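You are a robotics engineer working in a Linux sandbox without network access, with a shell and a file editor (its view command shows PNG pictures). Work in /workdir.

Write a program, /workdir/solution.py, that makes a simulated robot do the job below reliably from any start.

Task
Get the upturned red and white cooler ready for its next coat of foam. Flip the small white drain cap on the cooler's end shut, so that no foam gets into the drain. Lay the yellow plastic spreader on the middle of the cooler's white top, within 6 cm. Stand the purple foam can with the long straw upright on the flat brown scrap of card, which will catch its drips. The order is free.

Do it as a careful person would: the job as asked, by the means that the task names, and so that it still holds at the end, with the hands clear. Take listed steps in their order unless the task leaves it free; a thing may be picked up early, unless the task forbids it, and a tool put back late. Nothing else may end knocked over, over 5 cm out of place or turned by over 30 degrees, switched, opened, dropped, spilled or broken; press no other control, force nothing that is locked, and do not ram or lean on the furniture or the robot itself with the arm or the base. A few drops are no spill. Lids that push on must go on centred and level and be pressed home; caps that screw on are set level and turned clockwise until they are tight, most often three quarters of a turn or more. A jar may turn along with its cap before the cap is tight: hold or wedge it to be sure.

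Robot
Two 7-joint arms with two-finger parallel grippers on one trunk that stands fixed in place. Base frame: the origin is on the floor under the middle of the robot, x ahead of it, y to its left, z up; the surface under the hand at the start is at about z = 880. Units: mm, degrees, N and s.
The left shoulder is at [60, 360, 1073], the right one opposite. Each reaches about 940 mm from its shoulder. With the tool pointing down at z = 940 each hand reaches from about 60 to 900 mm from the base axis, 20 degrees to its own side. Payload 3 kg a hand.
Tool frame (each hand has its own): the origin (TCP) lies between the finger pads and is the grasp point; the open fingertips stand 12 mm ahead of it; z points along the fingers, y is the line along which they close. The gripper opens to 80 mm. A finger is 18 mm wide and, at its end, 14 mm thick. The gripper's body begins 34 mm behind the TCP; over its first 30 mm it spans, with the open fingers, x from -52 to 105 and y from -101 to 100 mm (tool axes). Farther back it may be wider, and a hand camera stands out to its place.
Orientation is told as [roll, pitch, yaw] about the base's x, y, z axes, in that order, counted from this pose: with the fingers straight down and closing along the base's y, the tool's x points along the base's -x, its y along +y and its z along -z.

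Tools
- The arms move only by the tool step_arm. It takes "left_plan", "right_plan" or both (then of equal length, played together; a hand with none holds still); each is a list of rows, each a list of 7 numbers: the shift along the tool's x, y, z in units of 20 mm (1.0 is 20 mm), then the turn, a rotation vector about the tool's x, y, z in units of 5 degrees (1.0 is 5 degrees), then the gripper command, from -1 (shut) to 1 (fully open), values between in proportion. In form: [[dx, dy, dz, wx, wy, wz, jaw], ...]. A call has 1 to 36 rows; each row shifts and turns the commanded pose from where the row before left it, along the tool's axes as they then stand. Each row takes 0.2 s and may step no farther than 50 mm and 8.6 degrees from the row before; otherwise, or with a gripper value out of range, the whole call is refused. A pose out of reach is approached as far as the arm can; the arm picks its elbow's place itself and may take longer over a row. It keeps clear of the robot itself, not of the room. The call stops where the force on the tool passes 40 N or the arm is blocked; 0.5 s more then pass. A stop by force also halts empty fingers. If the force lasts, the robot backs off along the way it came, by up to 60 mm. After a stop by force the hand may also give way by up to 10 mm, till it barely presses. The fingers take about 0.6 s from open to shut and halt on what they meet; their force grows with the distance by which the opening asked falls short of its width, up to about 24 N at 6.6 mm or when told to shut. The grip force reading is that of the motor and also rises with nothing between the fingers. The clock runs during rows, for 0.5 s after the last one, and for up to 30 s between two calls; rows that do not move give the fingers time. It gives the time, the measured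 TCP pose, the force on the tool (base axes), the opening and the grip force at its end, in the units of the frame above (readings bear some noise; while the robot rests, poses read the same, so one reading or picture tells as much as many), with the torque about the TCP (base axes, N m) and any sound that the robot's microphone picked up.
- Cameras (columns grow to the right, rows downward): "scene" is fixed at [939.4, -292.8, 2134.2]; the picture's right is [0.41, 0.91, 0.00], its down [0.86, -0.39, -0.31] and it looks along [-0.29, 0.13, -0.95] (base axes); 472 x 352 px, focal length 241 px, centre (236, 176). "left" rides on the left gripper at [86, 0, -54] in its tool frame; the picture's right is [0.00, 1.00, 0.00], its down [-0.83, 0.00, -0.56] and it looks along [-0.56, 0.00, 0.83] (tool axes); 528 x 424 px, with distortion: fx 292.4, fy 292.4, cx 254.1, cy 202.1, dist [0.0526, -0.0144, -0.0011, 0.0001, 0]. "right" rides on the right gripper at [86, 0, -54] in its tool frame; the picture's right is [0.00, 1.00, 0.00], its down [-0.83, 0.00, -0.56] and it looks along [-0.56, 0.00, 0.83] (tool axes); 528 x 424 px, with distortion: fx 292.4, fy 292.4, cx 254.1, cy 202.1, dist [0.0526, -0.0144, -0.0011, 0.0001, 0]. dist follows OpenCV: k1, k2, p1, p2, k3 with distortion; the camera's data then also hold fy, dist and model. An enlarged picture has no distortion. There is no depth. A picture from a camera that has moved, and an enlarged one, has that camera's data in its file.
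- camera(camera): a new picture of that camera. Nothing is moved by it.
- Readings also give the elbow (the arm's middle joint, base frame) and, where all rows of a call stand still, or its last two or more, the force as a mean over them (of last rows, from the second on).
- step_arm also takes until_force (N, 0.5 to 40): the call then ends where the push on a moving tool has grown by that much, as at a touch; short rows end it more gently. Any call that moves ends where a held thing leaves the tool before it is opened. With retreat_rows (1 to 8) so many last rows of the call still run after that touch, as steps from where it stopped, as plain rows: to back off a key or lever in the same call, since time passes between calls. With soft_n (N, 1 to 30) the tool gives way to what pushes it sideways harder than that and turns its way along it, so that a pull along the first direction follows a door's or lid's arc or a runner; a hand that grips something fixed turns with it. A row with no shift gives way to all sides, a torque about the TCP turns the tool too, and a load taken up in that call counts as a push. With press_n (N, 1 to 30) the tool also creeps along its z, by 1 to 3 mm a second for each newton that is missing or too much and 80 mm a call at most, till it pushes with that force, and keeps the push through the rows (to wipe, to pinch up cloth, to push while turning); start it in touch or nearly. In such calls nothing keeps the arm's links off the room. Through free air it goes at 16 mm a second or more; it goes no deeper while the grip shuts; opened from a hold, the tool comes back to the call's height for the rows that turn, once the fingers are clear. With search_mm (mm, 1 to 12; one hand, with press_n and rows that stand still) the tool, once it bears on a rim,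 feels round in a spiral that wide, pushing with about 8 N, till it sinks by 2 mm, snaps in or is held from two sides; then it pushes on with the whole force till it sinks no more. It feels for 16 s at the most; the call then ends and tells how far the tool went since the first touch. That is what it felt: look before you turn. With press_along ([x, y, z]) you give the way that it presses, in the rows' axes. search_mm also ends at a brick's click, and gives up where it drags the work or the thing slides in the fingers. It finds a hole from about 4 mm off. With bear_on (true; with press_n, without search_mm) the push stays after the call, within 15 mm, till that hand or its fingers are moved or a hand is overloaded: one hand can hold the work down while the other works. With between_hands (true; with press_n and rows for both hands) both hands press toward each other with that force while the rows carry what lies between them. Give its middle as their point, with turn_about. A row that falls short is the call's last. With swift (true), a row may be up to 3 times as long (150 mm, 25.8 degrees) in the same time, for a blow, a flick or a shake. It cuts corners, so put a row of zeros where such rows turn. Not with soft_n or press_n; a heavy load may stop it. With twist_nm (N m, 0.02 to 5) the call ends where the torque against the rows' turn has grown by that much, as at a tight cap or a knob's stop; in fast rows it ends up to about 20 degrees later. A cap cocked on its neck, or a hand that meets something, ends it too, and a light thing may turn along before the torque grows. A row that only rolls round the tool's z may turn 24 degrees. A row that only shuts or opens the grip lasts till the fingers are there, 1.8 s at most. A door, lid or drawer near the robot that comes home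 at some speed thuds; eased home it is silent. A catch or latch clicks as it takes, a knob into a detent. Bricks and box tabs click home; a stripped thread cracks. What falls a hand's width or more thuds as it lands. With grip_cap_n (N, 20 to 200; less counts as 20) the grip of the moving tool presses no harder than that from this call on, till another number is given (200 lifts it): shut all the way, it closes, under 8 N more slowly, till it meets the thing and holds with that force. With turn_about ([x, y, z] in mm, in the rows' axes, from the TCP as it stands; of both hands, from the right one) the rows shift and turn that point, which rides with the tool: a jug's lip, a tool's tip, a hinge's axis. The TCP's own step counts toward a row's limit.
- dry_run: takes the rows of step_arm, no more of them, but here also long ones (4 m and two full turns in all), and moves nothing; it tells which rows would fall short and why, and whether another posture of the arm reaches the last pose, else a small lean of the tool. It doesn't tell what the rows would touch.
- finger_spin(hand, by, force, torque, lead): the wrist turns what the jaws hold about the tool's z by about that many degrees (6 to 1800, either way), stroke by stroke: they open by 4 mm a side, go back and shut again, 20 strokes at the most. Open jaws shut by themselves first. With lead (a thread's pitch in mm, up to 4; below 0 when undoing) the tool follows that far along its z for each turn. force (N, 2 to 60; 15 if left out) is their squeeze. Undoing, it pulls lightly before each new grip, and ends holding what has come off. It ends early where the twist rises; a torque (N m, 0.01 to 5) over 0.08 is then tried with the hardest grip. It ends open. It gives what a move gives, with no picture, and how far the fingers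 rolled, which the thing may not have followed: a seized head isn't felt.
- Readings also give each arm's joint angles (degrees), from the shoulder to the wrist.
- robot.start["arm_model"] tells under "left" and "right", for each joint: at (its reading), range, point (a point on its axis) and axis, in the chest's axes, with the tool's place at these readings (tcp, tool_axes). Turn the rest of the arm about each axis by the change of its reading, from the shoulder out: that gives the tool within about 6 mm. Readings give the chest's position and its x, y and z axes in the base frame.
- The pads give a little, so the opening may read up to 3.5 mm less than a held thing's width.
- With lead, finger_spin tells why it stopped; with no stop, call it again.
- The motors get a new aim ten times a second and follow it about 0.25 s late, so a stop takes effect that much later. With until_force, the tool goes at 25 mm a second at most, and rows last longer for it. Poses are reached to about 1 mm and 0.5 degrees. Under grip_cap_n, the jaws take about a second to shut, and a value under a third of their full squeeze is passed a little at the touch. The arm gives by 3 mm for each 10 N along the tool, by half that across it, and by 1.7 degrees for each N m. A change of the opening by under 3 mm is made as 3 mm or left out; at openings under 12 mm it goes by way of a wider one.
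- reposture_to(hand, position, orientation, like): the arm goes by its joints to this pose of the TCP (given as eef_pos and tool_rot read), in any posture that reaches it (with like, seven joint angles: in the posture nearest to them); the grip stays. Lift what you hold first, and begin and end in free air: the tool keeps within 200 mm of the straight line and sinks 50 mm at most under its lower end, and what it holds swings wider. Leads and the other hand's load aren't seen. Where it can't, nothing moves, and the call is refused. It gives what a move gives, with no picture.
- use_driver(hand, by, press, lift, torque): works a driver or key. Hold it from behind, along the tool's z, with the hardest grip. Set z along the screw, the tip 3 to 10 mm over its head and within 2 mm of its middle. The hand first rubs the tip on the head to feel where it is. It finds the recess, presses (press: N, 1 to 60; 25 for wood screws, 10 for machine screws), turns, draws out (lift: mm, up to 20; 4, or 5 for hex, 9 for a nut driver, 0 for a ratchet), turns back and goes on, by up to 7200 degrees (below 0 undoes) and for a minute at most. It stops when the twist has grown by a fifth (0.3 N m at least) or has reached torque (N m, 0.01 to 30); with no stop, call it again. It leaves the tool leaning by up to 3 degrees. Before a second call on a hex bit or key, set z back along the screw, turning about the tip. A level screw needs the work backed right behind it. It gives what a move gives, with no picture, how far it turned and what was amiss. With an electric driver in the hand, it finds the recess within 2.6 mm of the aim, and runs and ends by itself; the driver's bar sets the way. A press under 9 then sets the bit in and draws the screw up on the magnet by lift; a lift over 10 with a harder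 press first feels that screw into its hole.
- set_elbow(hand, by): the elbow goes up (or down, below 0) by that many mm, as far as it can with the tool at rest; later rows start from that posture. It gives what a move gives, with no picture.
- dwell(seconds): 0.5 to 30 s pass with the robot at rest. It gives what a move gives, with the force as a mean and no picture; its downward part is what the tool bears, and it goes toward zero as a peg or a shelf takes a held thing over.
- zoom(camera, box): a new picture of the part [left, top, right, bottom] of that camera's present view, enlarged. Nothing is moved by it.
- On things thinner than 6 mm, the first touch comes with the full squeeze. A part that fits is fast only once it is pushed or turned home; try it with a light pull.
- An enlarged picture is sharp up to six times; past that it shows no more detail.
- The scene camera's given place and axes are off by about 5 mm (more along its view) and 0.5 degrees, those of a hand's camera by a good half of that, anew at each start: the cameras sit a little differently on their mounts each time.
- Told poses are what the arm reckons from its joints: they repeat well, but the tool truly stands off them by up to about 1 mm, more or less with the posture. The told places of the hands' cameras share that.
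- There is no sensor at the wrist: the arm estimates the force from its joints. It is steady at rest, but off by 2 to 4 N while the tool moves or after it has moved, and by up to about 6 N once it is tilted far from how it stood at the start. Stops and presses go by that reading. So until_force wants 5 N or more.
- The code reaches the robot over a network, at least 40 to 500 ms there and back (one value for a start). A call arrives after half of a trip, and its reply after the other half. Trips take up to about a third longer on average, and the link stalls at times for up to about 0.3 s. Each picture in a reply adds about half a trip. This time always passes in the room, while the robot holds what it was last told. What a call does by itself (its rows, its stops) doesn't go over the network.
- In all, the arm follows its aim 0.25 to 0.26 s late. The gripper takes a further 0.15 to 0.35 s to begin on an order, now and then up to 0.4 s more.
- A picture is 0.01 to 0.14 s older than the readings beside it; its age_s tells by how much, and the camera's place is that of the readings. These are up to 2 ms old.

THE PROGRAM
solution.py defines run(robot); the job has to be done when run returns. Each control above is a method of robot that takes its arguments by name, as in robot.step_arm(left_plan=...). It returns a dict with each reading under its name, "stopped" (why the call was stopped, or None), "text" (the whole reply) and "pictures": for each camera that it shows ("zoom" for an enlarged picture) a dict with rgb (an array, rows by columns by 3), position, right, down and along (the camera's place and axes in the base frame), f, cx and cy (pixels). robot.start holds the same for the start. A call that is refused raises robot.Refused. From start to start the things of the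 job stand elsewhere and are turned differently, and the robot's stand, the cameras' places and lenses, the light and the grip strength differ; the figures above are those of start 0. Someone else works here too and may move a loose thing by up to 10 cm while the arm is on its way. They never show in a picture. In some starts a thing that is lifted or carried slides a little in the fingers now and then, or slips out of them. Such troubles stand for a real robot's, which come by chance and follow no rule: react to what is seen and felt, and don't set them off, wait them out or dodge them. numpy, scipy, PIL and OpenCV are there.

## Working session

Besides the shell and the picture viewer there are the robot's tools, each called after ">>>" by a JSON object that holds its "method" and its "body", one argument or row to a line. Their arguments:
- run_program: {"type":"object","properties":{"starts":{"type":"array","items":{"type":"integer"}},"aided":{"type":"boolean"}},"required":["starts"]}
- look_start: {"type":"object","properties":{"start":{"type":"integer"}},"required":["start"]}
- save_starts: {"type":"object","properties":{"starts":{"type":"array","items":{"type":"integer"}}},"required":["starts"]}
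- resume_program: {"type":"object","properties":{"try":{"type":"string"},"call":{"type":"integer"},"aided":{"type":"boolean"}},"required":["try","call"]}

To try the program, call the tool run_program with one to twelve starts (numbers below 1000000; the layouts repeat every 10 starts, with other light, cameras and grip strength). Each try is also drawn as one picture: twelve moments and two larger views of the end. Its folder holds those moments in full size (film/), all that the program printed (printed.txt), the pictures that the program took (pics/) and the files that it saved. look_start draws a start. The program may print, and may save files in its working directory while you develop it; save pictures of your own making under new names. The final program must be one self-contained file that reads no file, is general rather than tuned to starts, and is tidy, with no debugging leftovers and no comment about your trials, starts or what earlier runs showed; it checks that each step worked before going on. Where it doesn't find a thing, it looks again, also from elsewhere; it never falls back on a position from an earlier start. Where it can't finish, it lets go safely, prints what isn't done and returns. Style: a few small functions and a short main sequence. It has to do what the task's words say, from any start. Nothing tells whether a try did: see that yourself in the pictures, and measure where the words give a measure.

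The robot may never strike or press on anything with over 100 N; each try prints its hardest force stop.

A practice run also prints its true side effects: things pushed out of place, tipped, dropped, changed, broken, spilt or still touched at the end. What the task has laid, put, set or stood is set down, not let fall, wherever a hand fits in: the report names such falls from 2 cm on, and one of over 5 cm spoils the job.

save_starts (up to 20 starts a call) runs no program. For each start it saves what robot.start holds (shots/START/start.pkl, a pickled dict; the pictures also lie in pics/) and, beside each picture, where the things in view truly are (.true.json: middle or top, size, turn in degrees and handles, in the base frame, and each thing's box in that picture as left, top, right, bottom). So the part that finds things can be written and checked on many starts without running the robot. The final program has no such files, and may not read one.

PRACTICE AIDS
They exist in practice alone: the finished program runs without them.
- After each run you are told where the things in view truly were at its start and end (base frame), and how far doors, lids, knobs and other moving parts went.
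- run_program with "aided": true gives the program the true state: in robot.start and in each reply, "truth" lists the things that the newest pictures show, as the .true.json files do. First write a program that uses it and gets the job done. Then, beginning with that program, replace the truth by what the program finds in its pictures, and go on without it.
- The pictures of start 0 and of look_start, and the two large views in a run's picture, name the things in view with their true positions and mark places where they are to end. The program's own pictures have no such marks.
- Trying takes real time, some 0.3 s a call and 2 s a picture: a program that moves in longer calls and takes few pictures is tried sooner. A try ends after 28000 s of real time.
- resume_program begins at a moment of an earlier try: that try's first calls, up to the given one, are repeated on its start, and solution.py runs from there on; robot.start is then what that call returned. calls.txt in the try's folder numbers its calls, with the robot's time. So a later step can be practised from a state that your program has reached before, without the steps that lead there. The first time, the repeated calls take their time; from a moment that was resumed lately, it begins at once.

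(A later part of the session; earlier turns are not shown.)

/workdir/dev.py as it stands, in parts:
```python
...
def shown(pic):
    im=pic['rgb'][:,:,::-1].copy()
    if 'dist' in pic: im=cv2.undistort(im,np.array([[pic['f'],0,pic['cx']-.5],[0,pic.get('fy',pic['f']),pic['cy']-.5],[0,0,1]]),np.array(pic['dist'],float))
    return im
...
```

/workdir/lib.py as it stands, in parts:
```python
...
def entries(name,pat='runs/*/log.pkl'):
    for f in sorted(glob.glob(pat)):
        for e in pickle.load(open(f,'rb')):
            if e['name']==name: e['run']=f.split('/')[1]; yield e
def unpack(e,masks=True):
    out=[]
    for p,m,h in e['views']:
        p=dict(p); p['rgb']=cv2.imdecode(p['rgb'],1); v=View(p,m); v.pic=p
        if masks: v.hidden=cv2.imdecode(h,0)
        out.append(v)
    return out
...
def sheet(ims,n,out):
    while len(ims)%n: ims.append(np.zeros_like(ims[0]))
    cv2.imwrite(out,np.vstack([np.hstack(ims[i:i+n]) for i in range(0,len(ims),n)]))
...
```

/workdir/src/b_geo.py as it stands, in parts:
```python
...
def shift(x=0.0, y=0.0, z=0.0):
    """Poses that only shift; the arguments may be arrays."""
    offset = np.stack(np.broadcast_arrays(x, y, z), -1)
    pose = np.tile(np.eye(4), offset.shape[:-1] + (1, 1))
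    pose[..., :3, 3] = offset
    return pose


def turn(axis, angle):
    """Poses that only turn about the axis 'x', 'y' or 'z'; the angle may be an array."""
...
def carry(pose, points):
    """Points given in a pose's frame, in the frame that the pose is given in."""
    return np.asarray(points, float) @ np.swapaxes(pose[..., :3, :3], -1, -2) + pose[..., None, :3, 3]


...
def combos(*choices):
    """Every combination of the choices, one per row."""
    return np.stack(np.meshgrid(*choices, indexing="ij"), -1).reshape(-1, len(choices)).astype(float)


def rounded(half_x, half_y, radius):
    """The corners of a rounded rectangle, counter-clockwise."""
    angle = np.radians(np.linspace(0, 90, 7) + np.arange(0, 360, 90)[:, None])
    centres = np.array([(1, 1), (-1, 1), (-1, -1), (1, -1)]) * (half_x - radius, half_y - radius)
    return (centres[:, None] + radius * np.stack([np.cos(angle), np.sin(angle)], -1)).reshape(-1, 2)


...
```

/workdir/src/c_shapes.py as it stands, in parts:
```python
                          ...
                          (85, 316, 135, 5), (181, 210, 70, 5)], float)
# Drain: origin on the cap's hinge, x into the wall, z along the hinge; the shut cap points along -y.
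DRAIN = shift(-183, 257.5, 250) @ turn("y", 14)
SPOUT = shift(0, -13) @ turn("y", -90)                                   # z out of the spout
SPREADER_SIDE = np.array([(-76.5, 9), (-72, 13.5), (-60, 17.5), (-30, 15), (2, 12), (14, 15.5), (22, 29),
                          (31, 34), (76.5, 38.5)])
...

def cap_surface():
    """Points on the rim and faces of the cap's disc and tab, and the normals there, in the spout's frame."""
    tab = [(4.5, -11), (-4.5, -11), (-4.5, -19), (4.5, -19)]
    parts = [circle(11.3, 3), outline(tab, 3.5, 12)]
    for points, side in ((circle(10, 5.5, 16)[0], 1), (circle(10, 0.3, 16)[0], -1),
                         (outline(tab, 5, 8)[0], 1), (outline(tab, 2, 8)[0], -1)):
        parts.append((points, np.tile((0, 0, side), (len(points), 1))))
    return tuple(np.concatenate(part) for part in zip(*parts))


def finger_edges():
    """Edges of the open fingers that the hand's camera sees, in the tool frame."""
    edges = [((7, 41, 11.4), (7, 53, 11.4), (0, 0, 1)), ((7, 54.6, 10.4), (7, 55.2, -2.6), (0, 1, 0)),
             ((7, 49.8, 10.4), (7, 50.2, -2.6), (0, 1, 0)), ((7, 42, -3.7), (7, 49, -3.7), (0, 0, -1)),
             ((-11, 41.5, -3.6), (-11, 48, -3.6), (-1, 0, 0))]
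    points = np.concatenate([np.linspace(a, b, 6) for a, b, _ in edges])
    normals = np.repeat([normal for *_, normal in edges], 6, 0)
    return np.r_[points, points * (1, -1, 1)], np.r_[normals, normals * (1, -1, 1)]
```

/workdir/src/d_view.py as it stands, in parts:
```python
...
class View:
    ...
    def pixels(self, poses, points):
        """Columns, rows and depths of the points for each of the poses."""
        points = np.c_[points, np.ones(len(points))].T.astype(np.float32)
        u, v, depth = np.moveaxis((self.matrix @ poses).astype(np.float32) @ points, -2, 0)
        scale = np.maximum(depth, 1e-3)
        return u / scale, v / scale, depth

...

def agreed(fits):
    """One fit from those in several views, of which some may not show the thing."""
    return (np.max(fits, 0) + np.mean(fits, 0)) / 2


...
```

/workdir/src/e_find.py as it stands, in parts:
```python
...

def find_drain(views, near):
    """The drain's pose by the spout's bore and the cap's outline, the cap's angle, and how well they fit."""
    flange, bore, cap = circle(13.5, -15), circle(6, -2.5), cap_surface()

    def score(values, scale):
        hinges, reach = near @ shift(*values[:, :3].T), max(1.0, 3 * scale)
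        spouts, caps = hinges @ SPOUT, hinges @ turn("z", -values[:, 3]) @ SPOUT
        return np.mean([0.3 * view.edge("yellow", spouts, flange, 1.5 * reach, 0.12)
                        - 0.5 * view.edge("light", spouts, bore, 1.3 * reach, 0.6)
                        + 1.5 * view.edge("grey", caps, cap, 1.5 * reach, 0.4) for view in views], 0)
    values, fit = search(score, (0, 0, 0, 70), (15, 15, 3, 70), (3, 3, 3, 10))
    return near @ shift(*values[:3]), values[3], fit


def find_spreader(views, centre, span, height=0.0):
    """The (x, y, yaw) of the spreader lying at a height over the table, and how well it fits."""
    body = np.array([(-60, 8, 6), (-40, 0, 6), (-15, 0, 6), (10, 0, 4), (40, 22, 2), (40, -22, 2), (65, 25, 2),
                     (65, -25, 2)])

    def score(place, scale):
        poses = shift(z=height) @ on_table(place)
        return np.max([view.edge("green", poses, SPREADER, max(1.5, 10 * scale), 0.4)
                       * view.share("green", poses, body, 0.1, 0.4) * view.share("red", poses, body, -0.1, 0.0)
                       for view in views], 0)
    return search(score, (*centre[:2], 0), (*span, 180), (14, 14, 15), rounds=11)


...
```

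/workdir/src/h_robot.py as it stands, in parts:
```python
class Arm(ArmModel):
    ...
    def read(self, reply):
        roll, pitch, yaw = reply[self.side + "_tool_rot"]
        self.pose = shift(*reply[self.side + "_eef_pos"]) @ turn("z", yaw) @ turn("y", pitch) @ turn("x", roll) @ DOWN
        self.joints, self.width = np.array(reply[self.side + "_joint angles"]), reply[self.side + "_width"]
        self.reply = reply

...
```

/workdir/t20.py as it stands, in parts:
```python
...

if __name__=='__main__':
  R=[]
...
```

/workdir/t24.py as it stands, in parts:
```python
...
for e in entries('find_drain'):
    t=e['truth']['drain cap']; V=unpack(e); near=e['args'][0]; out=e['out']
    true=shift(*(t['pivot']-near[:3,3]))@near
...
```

View /workdir/view/g.png

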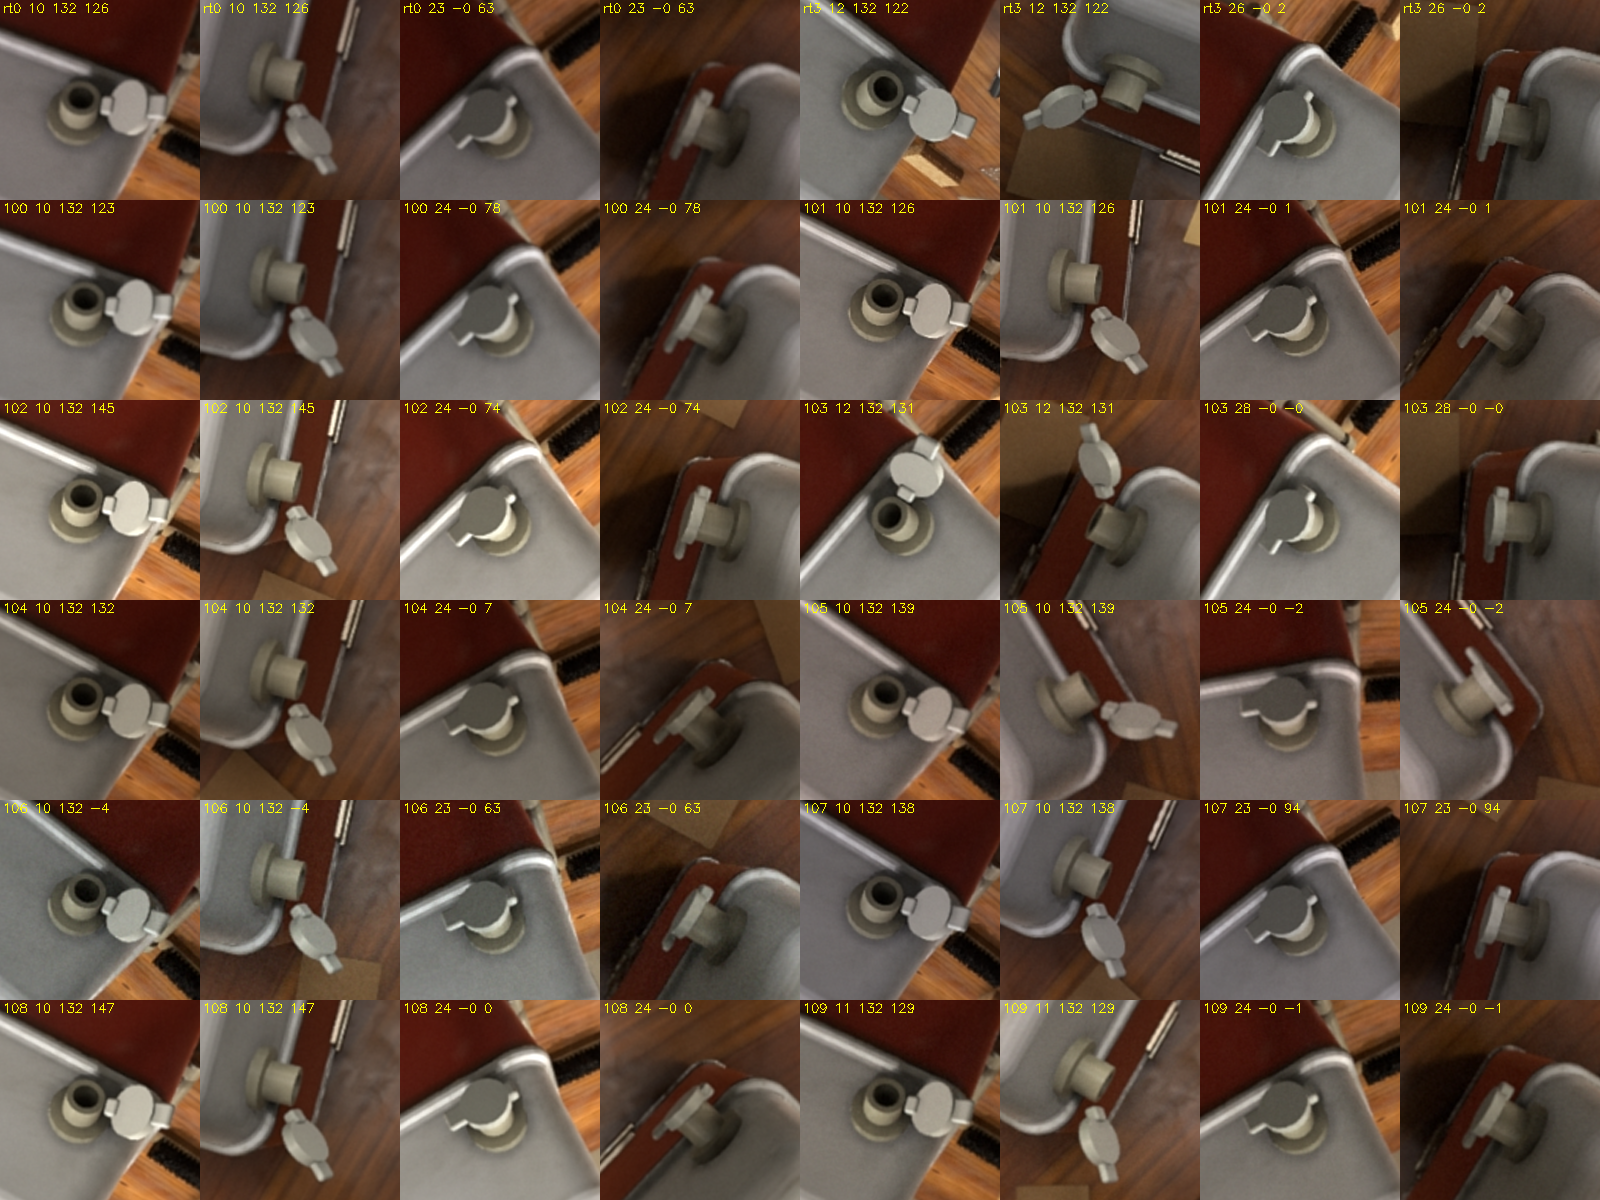

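```bash
cd /workdir; cat > t25.py <<'E'
from lib import *
def edge_field(images, faint):
    """Which way the edges in some images run, whichever side is lighter; a faint edge counts half."""
    field = sum((cv2.Sobel(im, cv2.CV_32F, 1, 0) + 1j * cv2.Sobel(im, cv2.CV_32F, 0, 1)) ** 2 for im in images) / 64
    field /= np.abs(field) + faint ** 2
    return np.dstack([field.real, field.imag]).astype(np.float32)
G=dict(fr=13.5,f0=-20,f1=-15,tr=9.5,t1=-2.5,br=6,cy=-13,dy=-13,dr=11.3,d0=0.3,d1=5.5,tw=4.5,te=-32,b0=2,b1=5,lw=4,le=2.5,l0=-2,l1=2)
def parts(G):
    disc=lambda r,y: rounded(r,r,r)+(0,y)
    box=lambda w,a,b: np.array([(w,a),(-w,a),(-w,b),(w,b)])
    g=type('g',(),G)
    return [(disc(g.fr,g.cy),g.f0,g.f1,0),(disc(g.tr,g.cy),g.f1,g.t1,0),(disc(g.br,g.cy),g.t1-0.1,g.t1,0),
            (box(g.lw,g.le,-3),g.l0,g.l1,1),(box(g.tw,g.dy-10,g.te),g.b0,g.b1,1),(disc(g.dr,g.dy),g.d0,g.d1,1)]
def sketch(view,hinge,angle,corner,size,P):
    im=np.zeros((size,size),np.uint8)
    for k,(shape,low,high,hinged) in enumerate(P):
        pose=hinge@turn('z',-angle*hinged)@turn('y',-90)
        ends=[np.c_[shape,np.full(len(shape),z)] for z in(low,high)]
        facing=carry(np.linalg.inv(pose),[view.eye])[0,2]>high
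        for j,pts in enumerate((np.r_[ends[0],ends[1]],ends[int(facing)])):
            u,v,_=view.pixels(pose,pts)
            cv2.fillConvexPoly(im,cv2.convexHull(np.int32((np.c_[u,v]-corner)*16)),(100+(k*2+j)*67)%256,cv2.LINE_AA,4)
    return im
def find2(views,near,P,angles=np.arange(0,141,4),span=10,dz=2):
    offs=combos(*(np.arange(-s,s+.1,0.5) for s in(span,span,dz)))
    fits=np.zeros((len(angles),len(offs)))
    for view in views:
        if not hasattr(view,'field'): view.field=edge_field([view.tones['light'],2*view.tones['red'],3*view.tones['yellow']],0.02)
        u,v,_=view.pixels(near,offs); mid=np.array([u.mean(),v.mean()])
        for i,a in enumerate(angles):
            T=edge_field([cv2.GaussianBlur(sketch(view,near,a,mid-80,161,P).astype(np.float32),(0,0),0.7)],4)
            x0,y0=np.int32(mid)-120
            F=cv2.warpAffine(view.field,np.float32([[1,0,-x0],[0,1,-y0]]),(241,241))
            m=cv2.matchTemplate(F,T,cv2.TM_CCORR)/np.linalg.norm(T,axis=2).sum()
            fits[i]+=cv2.remap(m,np.float32(u-x0-80)[None],np.float32(v-y0-80)[None],cv2.INTER_LINEAR)[0]/len(views)
    i,j=np.unravel_index(fits.argmax(),fits.shape)
    return near@shift(*offs[j]),angles[i],fits.max(),fits
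D=[]
for e in entries('find_drain'):
    t=e['truth']['drain cap']; near=e['args'][0]
    D.append((e,unpack(e),shift(*(t['pivot']-near[:3,3]))@near,t['now']))
if __name__=='__main__':
  ims=[]; P=parts(G)
  for e,V,true,now in D:
    t0=time.time(); T,a,f,fits=find2(V,e['args'][0],P); A=np.arange(0,141,4)
    print(e['run'][-3:],e['n'],now,a,f'{f:.2f} other {fits[np.abs(A-now)>20].max():.2f}',(np.linalg.inv(true)@T)[:3,3],f'{time.time()-t0:.1f}s')
    for v in V:
      if len(ims)<12:
        u,w,_=v.pixels(T,[(0,0,0)]); c=np.array([u[0],w[0]]).round()-60
        im=cv2.warpAffine(shown(v.pic),np.float32([[1,0,-c[0]],[0,1,-c[1]]]),(121,121)); s=sketch(v,T,a,c,121,P)
        ims+=[cv2.resize(x,(363,363),interpolation=cv2.INTER_CUBIC) for x in(im,np.dstack([s]*3))]
  sheet(ims,4,'view/g.png')
E
OMP_NUM_THREADS=1 python t25.py
```

```text
rt0 10 132.0 124 0.40 other 0.39 [ 1.9 -0.5  2.1] 1.6s
rt0 23 -0.0 8 0.43 other 0.41 [ 5.8 -1.7  1.2] 1.6s
rt3 12 132.0 124 0.42 other 0.38 [ 1.9  0.5 -1.9] 1.1s
rt3 26 -0.0 8 0.41 other 0.35 [ 5.3 -1.2 -0.8] 1.4s
100 10 132.0 124 0.40 other 0.39 [0.4 1.5 2.1] 1.9s
100 24 -0.0 4 0.45 other 0.42 [3.1 0.1 1.4] 1.8s
101 10 132.0 128 0.38 other 0.36 [1.4 0.  0.6] 1.7s
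101 24 -0.0 0 0.43 other 0.40 [ 3.8 -0.2 -2.3] 1.0s
102 10 132.0 92 0.37 other 0.37 [2.4 0.  1.6] 0.8s
102 24 -0.0 16 0.43 other 0.40 [-1.7 -1.2  1.7] 0.8s
103 12 132.0 124 0.41 other 0.40 [ 2.4 -0.5  0.6] 0.9s
103 28 -0.0 12 0.41 other 0.40 [-1.5 -1.   2. ] 1.4s
104 10 132.0 124 0.41 other 0.40 [1.9 0.  0.6] 1.4s
104 24 -0.0 0 0.43 other 0.42 [ 3.8 -0.2  0.7] 1.6s
105 10 132.0 128 0.38 other 0.37 [ 1.2 -0.5 -0.8] 1.1s
105 24 -0.0 12 0.43 other 0.40 [-1.3 -0.5  1.9] 0.9s
106 10 132.0 92 0.35 other 0.35 [-1.1  0.5  2.1] 0.9s
106 23 -0.0 0 0.41 other 0.39 [ 4.3  0.8 -2.3] 1.5s
107 10 132.0 88 0.39 other 0.39 [ 1.4 -0.5  1.6] 1.6s
107 23 -0.0 4 0.42 other 0.39 [ 4.3 -0.2  0.7] 1.6s
108 10 132.0 124 0.38 other 0.38 [3.7 2.  0.2] 1.5s
108 24 -0.0 16 0.44 other 0.41 [-3.7  0.8  1.2] 1.3s
109 11 132.0 84 0.39 other 0.39 [0.9 0.  1.6] 1.0s
109 24 -0.0 0 0.44 other 0.40 [ 3.8  0.8 -2.3] 0.8s
```

View /workdir/view/g.png

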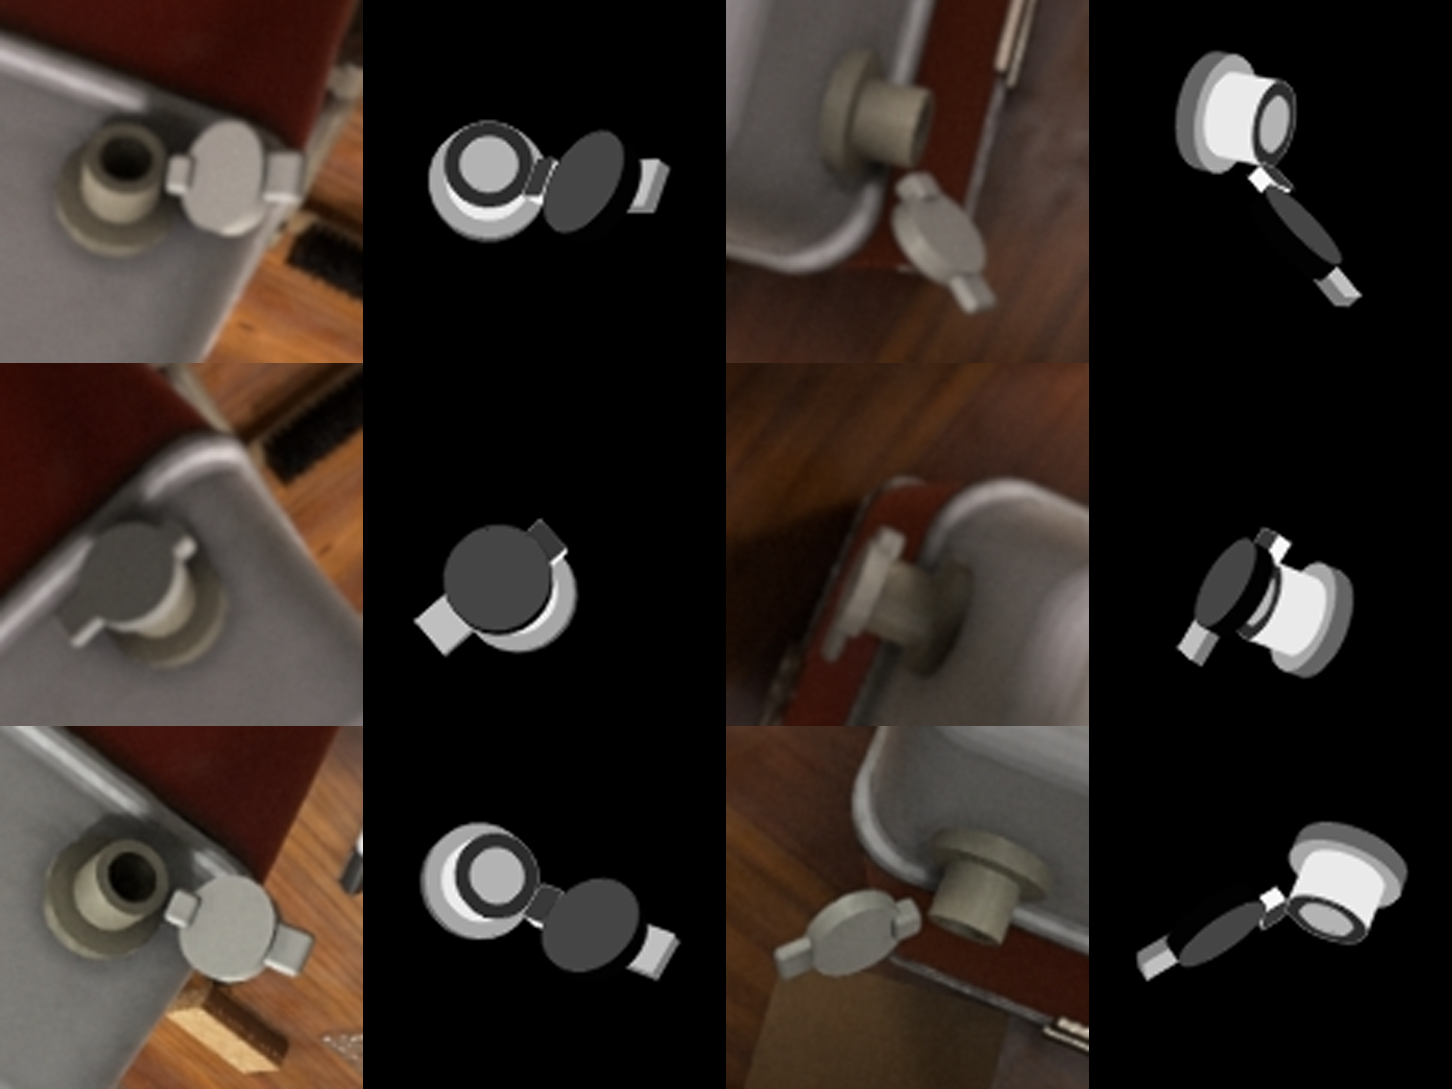

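```bash
cd /workdir && cat > t26.py <<'E'
from t25 import *
G.update(tilt=-14,oz=0,roll=0,dz=0)
SH=[(90,150),(210,60),(250,250),(120,230),(100,200),(160,40)]
def sketch(view,hinge,angle,corner,size,G):
    im=np.zeros((size,size),np.uint8)
    for k,(shape,low,high,hinged) in enumerate(parts(G)):
        pose=hinge@turn('z',-angle*hinged)@turn('y',-90+G['tilt'])@shift(G['oz']+G['dz']*(k<3))@turn('z',G['roll'])
        ends=[np.c_[shape,np.full(len(shape),z)] for z in(low,high)]
        facing=carry(np.linalg.inv(pose),[view.eye])[0,2]>high
        for j,pts in enumerate((np.r_[ends[0],ends[1]],ends[int(facing)])):
            u,v,_=view.pixels(pose,pts)
            cv2.fillConvexPoly(im,cv2.convexHull(np.int32((np.c_[u,v]-corner)*16)),SH[k][j],cv2.LINE_AA,4)
    return im
W=[]
for e,V,true,now in D[::1][:16]:
    for v in V:
        f=edge_field([v.tones['light'],2*v.tones['red'],3*v.tones['yellow']],0.03)
        u,w,_=v.pixels(true,[(0,0,0)]); c=np.array([u[0],w[0]]).round()
        W.append((v,true,now,c,cv2.warpAffine(f,np.float32([[1,0,66-c[0]],[0,1,66-c[1]]]),(133,133))))
def val(G,show=False):
    s=[];ims=[]
    for v,true,now,c,F in W:
        sk=sketch(v,true,now,c-60,121,G); T=edge_field([cv2.GaussianBlur(sk.astype(np.float32),(0,0),0.7)],4)
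        m=cv2.matchTemplate(F,T,cv2.TM_CCORR)/np.linalg.norm(T,axis=2).sum()
        j=np.array(np.unravel_index(m.argmax(),m.shape))[::-1]-6
        s.append(m.max()-0.002*np.linalg.norm(j))
        if show:
            print(j,end=' ')
            im=cv2.warpAffine(shown(v.pic),np.float32([[1,0,60-c[0]-j[0]],[0,1,60-c[1]-j[1]]]),(121,121))
            ims+=[cv2.resize(x,(363,363),interpolation=cv2.INTER_CUBIC) for x in(im,np.dstack([sk]*3))]
    if show: sheet(ims[:12],4,'view/g.png')
    return np.mean(s)
if __name__=='__main__':
  for t in (0,-7,-14,-21,-28): print(t,val({**G,'tilt':t}))
  best=val(G)
  for st in (2,1,1,0.5,0.5):
    for k in G:
        for sg in (1,-1):
            while True:
                H={**G,k:G[k]+sg*st*(2 if k in('tilt','roll') else 1)}
                if H['br']<4 or H['lw']<2 or H['f1']-H['f0']<2 or H['b1']-H['b0']<2 or H['l1']-H['l0']<2 or H['d1']-H['d0']<2: break
                x=val(H)
                if x<=best+1e-4: break
                best=x; G.update(H)
    print(best,G,flush=True)
  val(G,True)
E
OMP_NUM_THREADS=1 python t26.py
```

```text
0 0.3934690647895638
-7 0.4507469324659771
-14 0.5014578179196962
-21 0.49126476329061347
-28 0.4323768461830099
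0.5759615062501426 {'fr': 15.5, 'f0': -20, 'f1': -15, 'tr': 7.5, 't1': -0.5, 'br': 6, 'cy': -13, 'dy': -13, 'dr': 11.3, 'd0': 0.3, 'd1': 5.5, 'tw': 4.5, 'te': -30, 'b0': 2, 'b1': 5, 'lw': 2, 'le': 0.5, 'l0': -2, 'l1': 2, 'tilt': -14, 'oz': -4, 'roll': 0, 'dz': 0}
0.6250183388919431 {'fr': 14.5, 'f0': -21, 'f1': -15, 'tr': 8.5, 't1': -0.5, 'br': 6, 'cy': -13, 'dy': -13, 'dr': 11.3, 'd0': 0.3, 'd1': 5.5, 'tw': 3.5, 'te': -31, 'b0': 2, 'b1': 4, 'lw': 2, 'le': 1.5, 'l0': -2, 'l1': 3, 'tilt': -16, 'oz': -3, 'roll': -2, 'dz': -1}
0.6360348428193969 {'fr': 14.5, 'f0': -21, 'f1': -15, 'tr': 8.5, 't1': -0.5, 'br': 6, 'cy': -13, 'dy': -13, 'dr': 10.3, 'd0': -0.7, 'd1': 5.5, 'tw': 4.5, 'te': -31, 'b0': 2, 'b1': 4, 'lw': 2, 'le': 1.5, 'l0': -2, 'l1': 3, 'tilt': -16, 'oz': -1, 'roll': -2, 'dz': -1}
0.6458208919466123 {'fr': 14.0, 'f0': -21, 'f1': -15, 'tr': 8.0, 't1': -1.0, 'br': 6, 'cy': -13, 'dy': -13, 'dr': 10.3, 'd0': -0.7, 'd1': 5.0, 'tw': 4.5, 'te': -31, 'b0': 2, 'b1': 4, 'lw': 2, 'le': 1.5, 'l0': -1.5, 'l1': 3, 'tilt': -17.0, 'oz': -1, 'roll': -3.0, 'dz': -0.5}
0.6473729618127722 {'fr': 14.0, 'f0': -21, 'f1': -15, 'tr': 8.0, 't1': -1.0, 'br': 5.5, 'cy': -13, 'dy': -13.5, 'dr': 10.3, 'd0': -0.7, 'd1': 5.0, 'tw': 4.5, 'te': -31, 'b0': 2, 'b1': 4, 'lw': 2.5, 'le': 1.5, 'l0': -1.5, 'l1': 3, 'tilt': -16.0, 'oz': -1, 'roll': -3.0, 'dz': -0.5}
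[-3  4] [-2 -1] [2 4] [2 4] [-1  1] [1 0] [1 3] [1 2] [0 5] [0 1] [3 3] [1 1] [-1  4] [-1  1] [2 3] [0 2] [-2  3] [-3  0] [1 3] [1 2] [2 3] [1 2] [3 2] [1 2] [-2  3] [-1 -1] [2 3] [1 2] [-1  3] [0 1] [1 3] [-1  0] 
```

View /workdir/view/g.png

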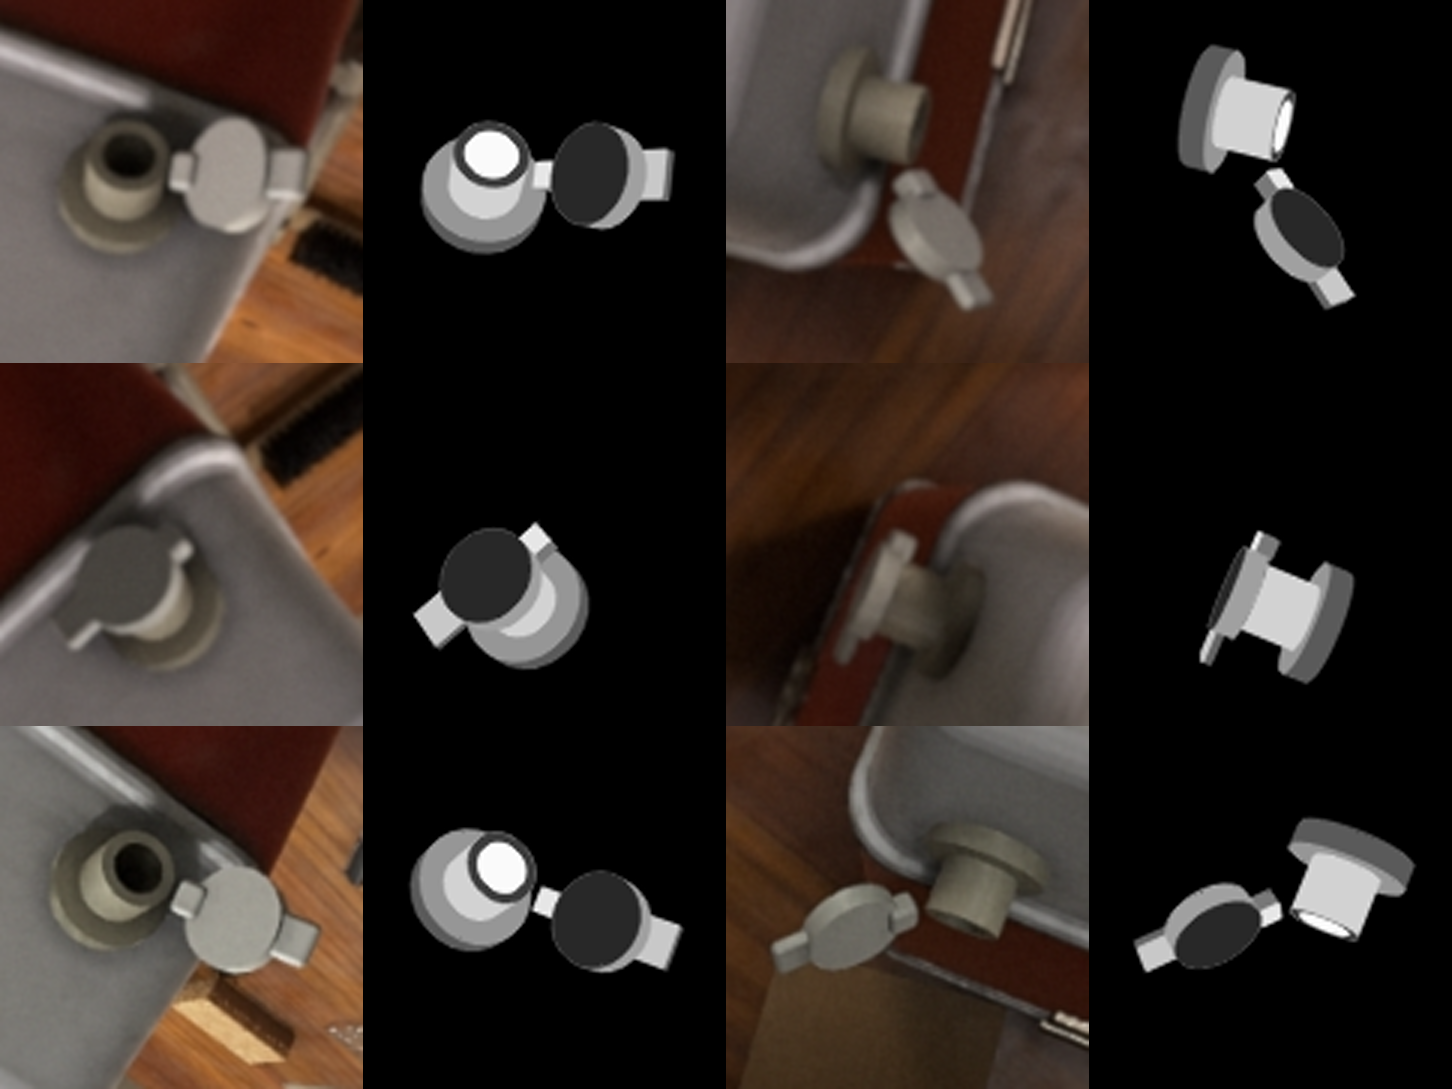

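```bash
cd /workdir && python - <<'E'
s=open('src/c_shapes.py').read()
a=s.index('def cap_surface'); b=s.index('def finger_edges')
s=s[:a]+s[b:]
a=s.index('# Drain: origin'); b=s.index('SPREADER_SIDE =')
s=s[:a]+'''# Drain: origin on the cap's leaning hinge, x into the wall, z along the hinge; the shut cap points along -y.
DRAIN = shift(-183, 257.5, 250) @ turn("y", 14)
SPOUT = turn("y", -14 - 90) @ shift(y=-13)                               # z out of the level spout
DRAIN_PARTS = ((rounded(14, 14, 14), -21, -15, False, (90, 150)),        # plan, from z, to z, hinged, two shades
               (rounded(8.2, 8.2, 8.2), -15, -1, False, (210, 60)),
               (rounded(5.5, 5.5, 5.5), -1.1, -1, False, (250, 250)),
               (rounded(2.5, 2.3, 1) + (0, 12.3), -1.5, 3, True, (120, 230)),
               (rounded(4.5, 4, 1) - (0, 14), 2, 4, True, (100, 200)),
               (rounded(10.5, 10.5, 10.5), -0.7, 5, True, (160, 40)))
'''+s[b:]
open('src/c_shapes.py','w').write(s)
s=open('src/d_view.py').read()
s=s.replace('''def agreed(''','''def edge_field(images, faint):
    """Which way the edges in some images run, whichever side is lighter; a faint edge counts half."""
    field = sum((cv2.Sobel(image, -1, 1, 0) + 1j * cv2.Sobel(image, -1, 0, 1)) ** 2 for image in images) / 64
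    field /= np.abs(field) + faint ** 2
    return np.dstack([field.real, field.imag]).astype(np.float32)


def agreed(''')
open('src/d_view.py','w').write(s)
s=open('src/e_find.py').read()
a=s.index('def find_drain('); b=s.index('def find_spreader(')
s=s[:a]+'''def sketch_drain(view, drain, angle, centre):
    """A drawing of the drain with its cap at an angle, as the view would show it round a pixel."""
    image = np.zeros((161, 161), np.uint8)
    for plan, low, high, hinged, shades in DRAIN_PARTS:
        pose = drain @ turn("z", -angle * hinged) @ SPOUT
        ends = [np.c_[plan, np.full(len(plan), z)] for z in (low, high)]
        face = ends[int(carry(np.linalg.inv(pose), [view.eye])[0, 2] > high)]
        for points, shade in zip((np.concatenate(ends), face), shades):
            corners = np.transpose(view.pixels(pose, points)[:2]) - centre + 80
            cv2.fillConvexPoly(image, cv2.convexHull(np.int32(corners * 16)), shade, cv2.LINE_AA, 4)
    return cv2.GaussianBlur(np.float32(image), (0, 0), 0.7)


def find_drain(views, near):
    """The drain's pose and the cap's angle, by the drawing whose edges match best, and how well they do."""
    angles, offsets = np.arange(0, 141, 4), combos(*[np.arange(-14, 14.1, 0.5)] * 2, (-2, -1, 0, 1, 2))
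    fits = np.zeros((len(angles), len(offsets)))
    for view in views:
        pixels = np.transpose(view.pixels(near, offsets)[:2])
        centre = pixels[len(pixels) // 2]
        tones = [weight * cv2.getRectSubPix(view.tones[tone], (241, 241), centre.tolist())
                 for tone, weight in (("light", 1), ("red", 2), ("yellow", 3))]
        seen = edge_field(tones, 0.03)
        for row, angle in zip(fits, angles):
            drawn = edge_field([sketch_drain(view, near, angle, centre)], 4)
            match = cv2.matchTemplate(seen, drawn, cv2.TM_CCORR) / np.linalg.norm(drawn, axis=2).sum()
            row += cv2.remap(match, pixels[None] - centre + 40, None, cv2.INTER_LINEAR)[0] / len(views)
    angle, offset = np.unravel_index(fits.argmax(), fits.shape)
    return near @ shift(*offsets[offset]), angles[angle], fits.max()


'''+s[b:]
open('src/e_find.py','w').write(s)
E
cat > t24.py <<'E'
from lib import *
R=[]
for e in entries('find_drain',sys.argv[1] if len(sys.argv)>1 else 'runs/*/log.pkl'):
    t=e['truth']['drain cap']; V=unpack(e); near=e['args'][0]
    true=shift(*(t['pivot']-near[:3,3]))@near
    t0=time.time(); out=find_drain(V,true@shift(6,-5,0)); t1=time.time(); far=find_drain(V,true@shift(0,-70,0))
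    err=(np.linalg.inv(true)@out[0])[:3,3]; R.append(err)
    print(e['run'][-3:],e['n'],'true',t['now'],'got',out[1],f'{out[2]:.2f} away {far[2]:.2f}','err',err,f'{t1-t0:.1f}s',[ (lambda o:(o[1],round(o[2],2)))(find_drain([v],true)) for v in V])
print(np.mean(R,0),np.std(R,0))
E
OMP_NUM_THREADS=1 python t24.py | sed 's/np.int64//g;s/np.float64//g'
```

```text
rt0 10 true 132.0 got 132 0.61 away 0.20 err [ 0.5 -0.5  1. ] 1.3s [((128), (0.67)), ((132), (0.62))]
rt0 23 true -0.0 got 0 0.60 away 0.17 err [ 1.5 -2.   1. ] 1.6s [((4), (0.62)), ((0), (0.64))]
rt3 12 true 132.0 got 132 0.64 away 0.19 err [-0.5 -0.5 -1. ] 1.5s [((128), (0.72)), ((128), (0.64))]
rt3 26 true -0.0 got 0 0.60 away 0.18 err [ 0.5 -1.5  0. ] 1.7s [((4), (0.62)), ((0), (0.63))]
100 10 true 132.0 got 132 0.60 away 0.19 err [-1.  1.  1.] 1.7s [((132), (0.68)), ((132), (0.63))]
100 24 true -0.0 got 0 0.60 away 0.19 err [-0.  -0.5  1. ] 1.6s [((4), (0.62)), ((0), (0.65))]
101 10 true 132.0 got 132 0.60 away 0.18 err [-1.   0.5  1. ] 1.5s [((132), (0.67)), ((132), (0.61))]
101 24 true -0.0 got 0 0.59 away 0.19 err [-0. -1.  1.] 1.5s [((4), (0.62)), ((0), (0.63))]
102 10 true 132.0 got 132 0.60 away 0.17 err [1.5 0.5 0. ] 1.4s [((128), (0.67)), ((128), (0.62))]
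102 24 true -0.0 got 0 0.62 away 0.21 err [ 0.5 -1.   0. ] 1.1s [((0), (0.63)), ((0), (0.65))]
103 12 true 132.0 got 132 0.61 away 0.20 err [-0. -1.  0.] 0.7s [((128), (0.67)), ((128), (0.63))]
103 28 true -0.0 got 0 0.60 away 0.19 err [-0. -1.  1.] 0.7s [((4), (0.61)), ((0), (0.65))]
104 10 true 132.0 got 132 0.61 away 0.19 err [-0.5 -0.5  1. ] 1.1s [((128), (0.67)), ((132), (0.61))]
104 24 true -0.0 got 0 0.60 away 0.21 err [ 0.5 -0.5  1. ] 0.8s [((4), (0.61)), ((0), (0.65))]
105 10 true 132.0 got 132 0.61 away 0.19 err [-0.5  0.5  0. ] 0.8s [((132), (0.66)), ((132), (0.63))]
105 24 true -0.0 got 0 0.61 away 0.20 err [-0.5 -0.5  1. ] 1.3s [((4), (0.6)), ((0), (0.68))]
106 10 true 132.0 got 132 0.59 away 0.18 err [-0.5 -0.5  0. ] 1.1s [((128), (0.63)), ((128), (0.6))]
106 23 true -0.0 got 0 0.56 away 0.19 err [ 0.5 -0.5  0. ] 0.9s [((8), (0.61)), ((0), (0.58))]
107 10 true 132.0 got 132 0.60 away 0.18 err [ 0.5 -0.5  0. ] 0.9s [((128), (0.67)), ((128), (0.64))]
107 23 true -0.0 got 0 0.58 away 0.18 err [-0.  -0.5  1. ] 0.9s [((0), (0.61)), ((0), (0.61))]
108 10 true 132.0 got 132 0.57 away 0.18 err [1.5 2.  0. ] 0.7s [((132), (0.66)), ((132), (0.63))]
108 24 true -0.0 got 0 0.60 away 0.18 err [-1.   0.5 -0. ] 0.7s [((4), (0.61)), ((0), (0.66))]
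109 11 true 132.0 got 132 0.61 away 0.17 err [-0.5  0.5  0. ] 0.7s [((132), (0.67)), ((132), (0.64))]
109 24 true -0.0 got 0 0.59 away 0.21 err [0.5 0.5 0. ] 0.9s [((4), (0.62)), ((0), (0.62))]
[ 0.1 -0.3  0.4] [0.7 0.9 0.6]
```

```bash
cd /workdir && sed -n '/\[ 6[0-9] /,$p' runs/009_start100/log.txt | cut -c1-230; ls runs/008_start0; grep -n -i "slip\|slid\|left the tool" runs/00[89]*/printed.txt | cut -c1-250
```

```text
[ 61  117.1] find_can 2 [631.6 281.5] fit 0.20 err [ 2.6 -8.5] 0.5s
[ 61  117.1] find_straw 2 -172.0 fit 1.76 err [0.] 0.0s
[ 62  121.0] step r [516.5, 215.6, 1030.5] F [2.2, -1.7, 6.8] w 80.0 rows 11 
[ 64  121.0] find_can 2 [628.4 289.5] fit 0.38 err [-0.6 -0.5] 0.5s
[ 64  121.0] find_straw 2 -180.0 fit 1.00 err [-8.] 0.1s
[ 65  123.3] step r [583.4, 258.7, 1029.8] F [1.1, -2.3, 6.7] w 80.0 rows 4 
[ 67  123.3] find_can 2 [630.1 291.1] fit 0.35 err [1.1 1.1] 0.8s
[ 67  123.3] find_straw 2 -179.0 fit 1.00 err [-7.] 0.1s
[ 68  125.9] step r [624.7, 287.5, 1029.8] F [1.2, -2.7, 6.7] w 80.0 rows 5 
[ 69  127.7] step r [625.0, 287.7, 1029.7] F [0.3, -2.0, 6.9] w 65.9 rows 4 
[ 70  130.1]    TRUTH expanding foam can [629.0, 290.0, 987.0] -> [619.0, 276.0, 987.0] 34.0 0 None
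[ 70  130.1] step r [574.8, 261.8, 1055.8] F [2.1, -2.0, 4.9] w 0.0 rows 15 stopped in row 10 (right hand): the held thing left the tool; the comm
[ 70  130.1] TROUBLE the right arm didn't get there (stopped in row 10 (right hand): the held thing left the tool; the commanded pose is now the measured one)
[ 71  132.1] step r [574.9, 261.8, 1055.5] F [2.4, -2.2, 5.2] w 80.0 rows 4 
[ 72  134.5] step r [451.2, 219.2, 1055.7] F [2.3, -1.3, 6.6] w 80.0 rows 9 
[ 73  136.8] step r [451.9, 218.7, 1315.4] F [0.8, -1.9, 3.5] w 80.0 rows 8 
[ 73  136.8] plan Job.look_at right [[ 20.7  46.  480.1 115.4]] [  48.7   -6.2   -0.1  119.2 -112.3   -6.2 -114.2] room [30.] 2.3s
[ 74  139.2] repo r [438.2, 210.7, 1297.1] F [2.0, -0.9, 5.8] w 80.0 dq 1 
[ 75  140.7] repo r [379.3, 156.4, 1207.1] F [2.3, -1.0, 4.4] w 80.0 dq 1 
[ 77  140.7] find_can 2 [621.5 275.4] fit 0.30 err [ 2.5 -0.6] 0.8s
[ 77  140.7] find_straw 2 -146.0 fit 1.33 err [0.] 0.0s
[ 79  140.7] find_card 2 [528.4 235.5 -82.2] fit 0.46 err [-1.6 -1.5 -1.2] 1.9s
[ 79  140.7] plan stand_can right [[ -5.9 121.2  21.5]] [ 52.7  37.3  28.7  52.4 -76.3  84.1 -97.7] room [12.6] 5.7s
[ 80  147.3] repo r [461.8, 299.6, 1324.7] F [0.7, -2.0, 4.4] w 80.0 dq 1 
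[ 81  149.2] repo r [492.8, 289.1, 1290.4] F [0.3, -0.8, 4.0] w 80.0 dq 2 
[ 83  149.2] find_can 2 [622.  268.1] fit 0.22 err [ 3.  -7.9] 0.2s
[ 83  149.2] find_straw 2 -147.0 fit 1.77 err [-1.] 0.0s
[ 84  153.0] step r [493.9, 288.8, 1029.6] F [-0.3, -1.6, 4.3] w 80.0 rows 11 
[ 86  153.0] find_can 2 [616.8 272.7] fit 0.37 err [-2.2 -3.3] 0.6s
[ 86  153.0] find_straw 2 -148.0 fit 0.78 err [-2.] 0.1s
[ 87  155.2] step r [564.2, 282.4, 1030.2] F [-0.3, -1.5, 4.7] w 80.0 rows 3 
[ 89  155.2] find_can 2 [622.9 275.4] fit 0.28 err [ 3.9 -0.6] 0.5s
[ 89  155.2] find_straw 2 -148.0 fit 0.75 err [-2.] 0.1s
[ 90  157.7] step r [613.5, 276.4, 1029.8] F [1.6, -1.0, 5.3] w 80.0 rows 5 
[ 91  159.5] step r [613.4, 276.6, 1029.9] F [1.7, -1.0, 5.3] w 65.6 rows 4 
[ 92  162.6]    TRUTH expanding foam can [619.0, 276.0, 987.0] -> [530.0, 236.0, 993.0] 54.0 1 None
[ 92  162.6] step r [525.8, 235.6, 1054.5] F [2.9, -1.1, 2.6] w 65.9 rows 12 
[ 93  164.2]    TRUTH expanding foam can [530.0, 236.0, 993.0] -> [530.0, 236.0, 990.0] 54.0 0 None
[ 93  164.2] step r [525.7, 235.7, 1051.0] F [3.0, -1.1, 3.7] w 65.9 rows 16 stopped in row 5 (right hand): the force on the tool changed by as muc
[ 94  165.4] step r [525.7, 235.6, 1051.0] F [2.9, -1.1, 3.7] w 65.9 rows 14 stopped in row 3 (right hand): the force on the tool changed by as muc
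[ 95  167.1] step r [525.7, 235.6, 1051.0] F [3.0, -1.3, 7.3] w 79.7 rows 4 
[ 96  169.5] step r [408.9, 203.3, 1050.2] F [1.7, -1.8, 6.3] w 79.7 rows 9 
[ 97  171.7] step r [407.6, 202.7, 1311.7] F [0.9, -0.7, 3.7] w 79.7 rows 8 
[ 97  171.7] plan Job.look_at right [[ 37.   46.4 476.3 -59.4]] [-14.9 -37.2  70.  109.9  -0.4  70.8 -30. ] room [30.] 1.2s
[ 98  174.7] repo r [355.7, 118.5, 1357.2] F [0.5, -1.7, 3.9] w 79.7 dq 1 
[ 99  176.4] repo r [309.6, 114.8, 1231.6] F [0.3, -1.0, 2.0] w 79.7 dq 2 
[101  176.4] find_can 2 [533.3 240.5] fit 0.28 err [3.3 5.5] 0.5s
[101  176.4] find_straw 2 -126.0 fit 1.52 err [0.] 0.1s
[103  176.4] find_card 2 [732.5 174.4  22.2] fit 0.43 err [202.5 -62.6 -76.8] 0.9s
[103  176.4] real 172
calls.txt
film
film.png
log.pkl
pics
printed.txt
solution.py
runs/008_start0/printed.txt:50:[ 43   86.0] step r [531.2, -349.3, 972.5] F [0.9, 0.2, 0.3] w 0.0 rows 14 stopped in row 4 (right hand): the held thing left the tool; the comma
runs/008_start0/printed.txt:53:lay_spreader: the right arm didn't get there (stopped in row 4 (right hand): the held thing left the tool; the commanded pose is now the measured one)
runs/009_start100/printed.txt:1:stand_can: the right arm didn't get there (stopped in row 10 (right hand): the held thing left the tool; the commanded pose is now the measured one)
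```

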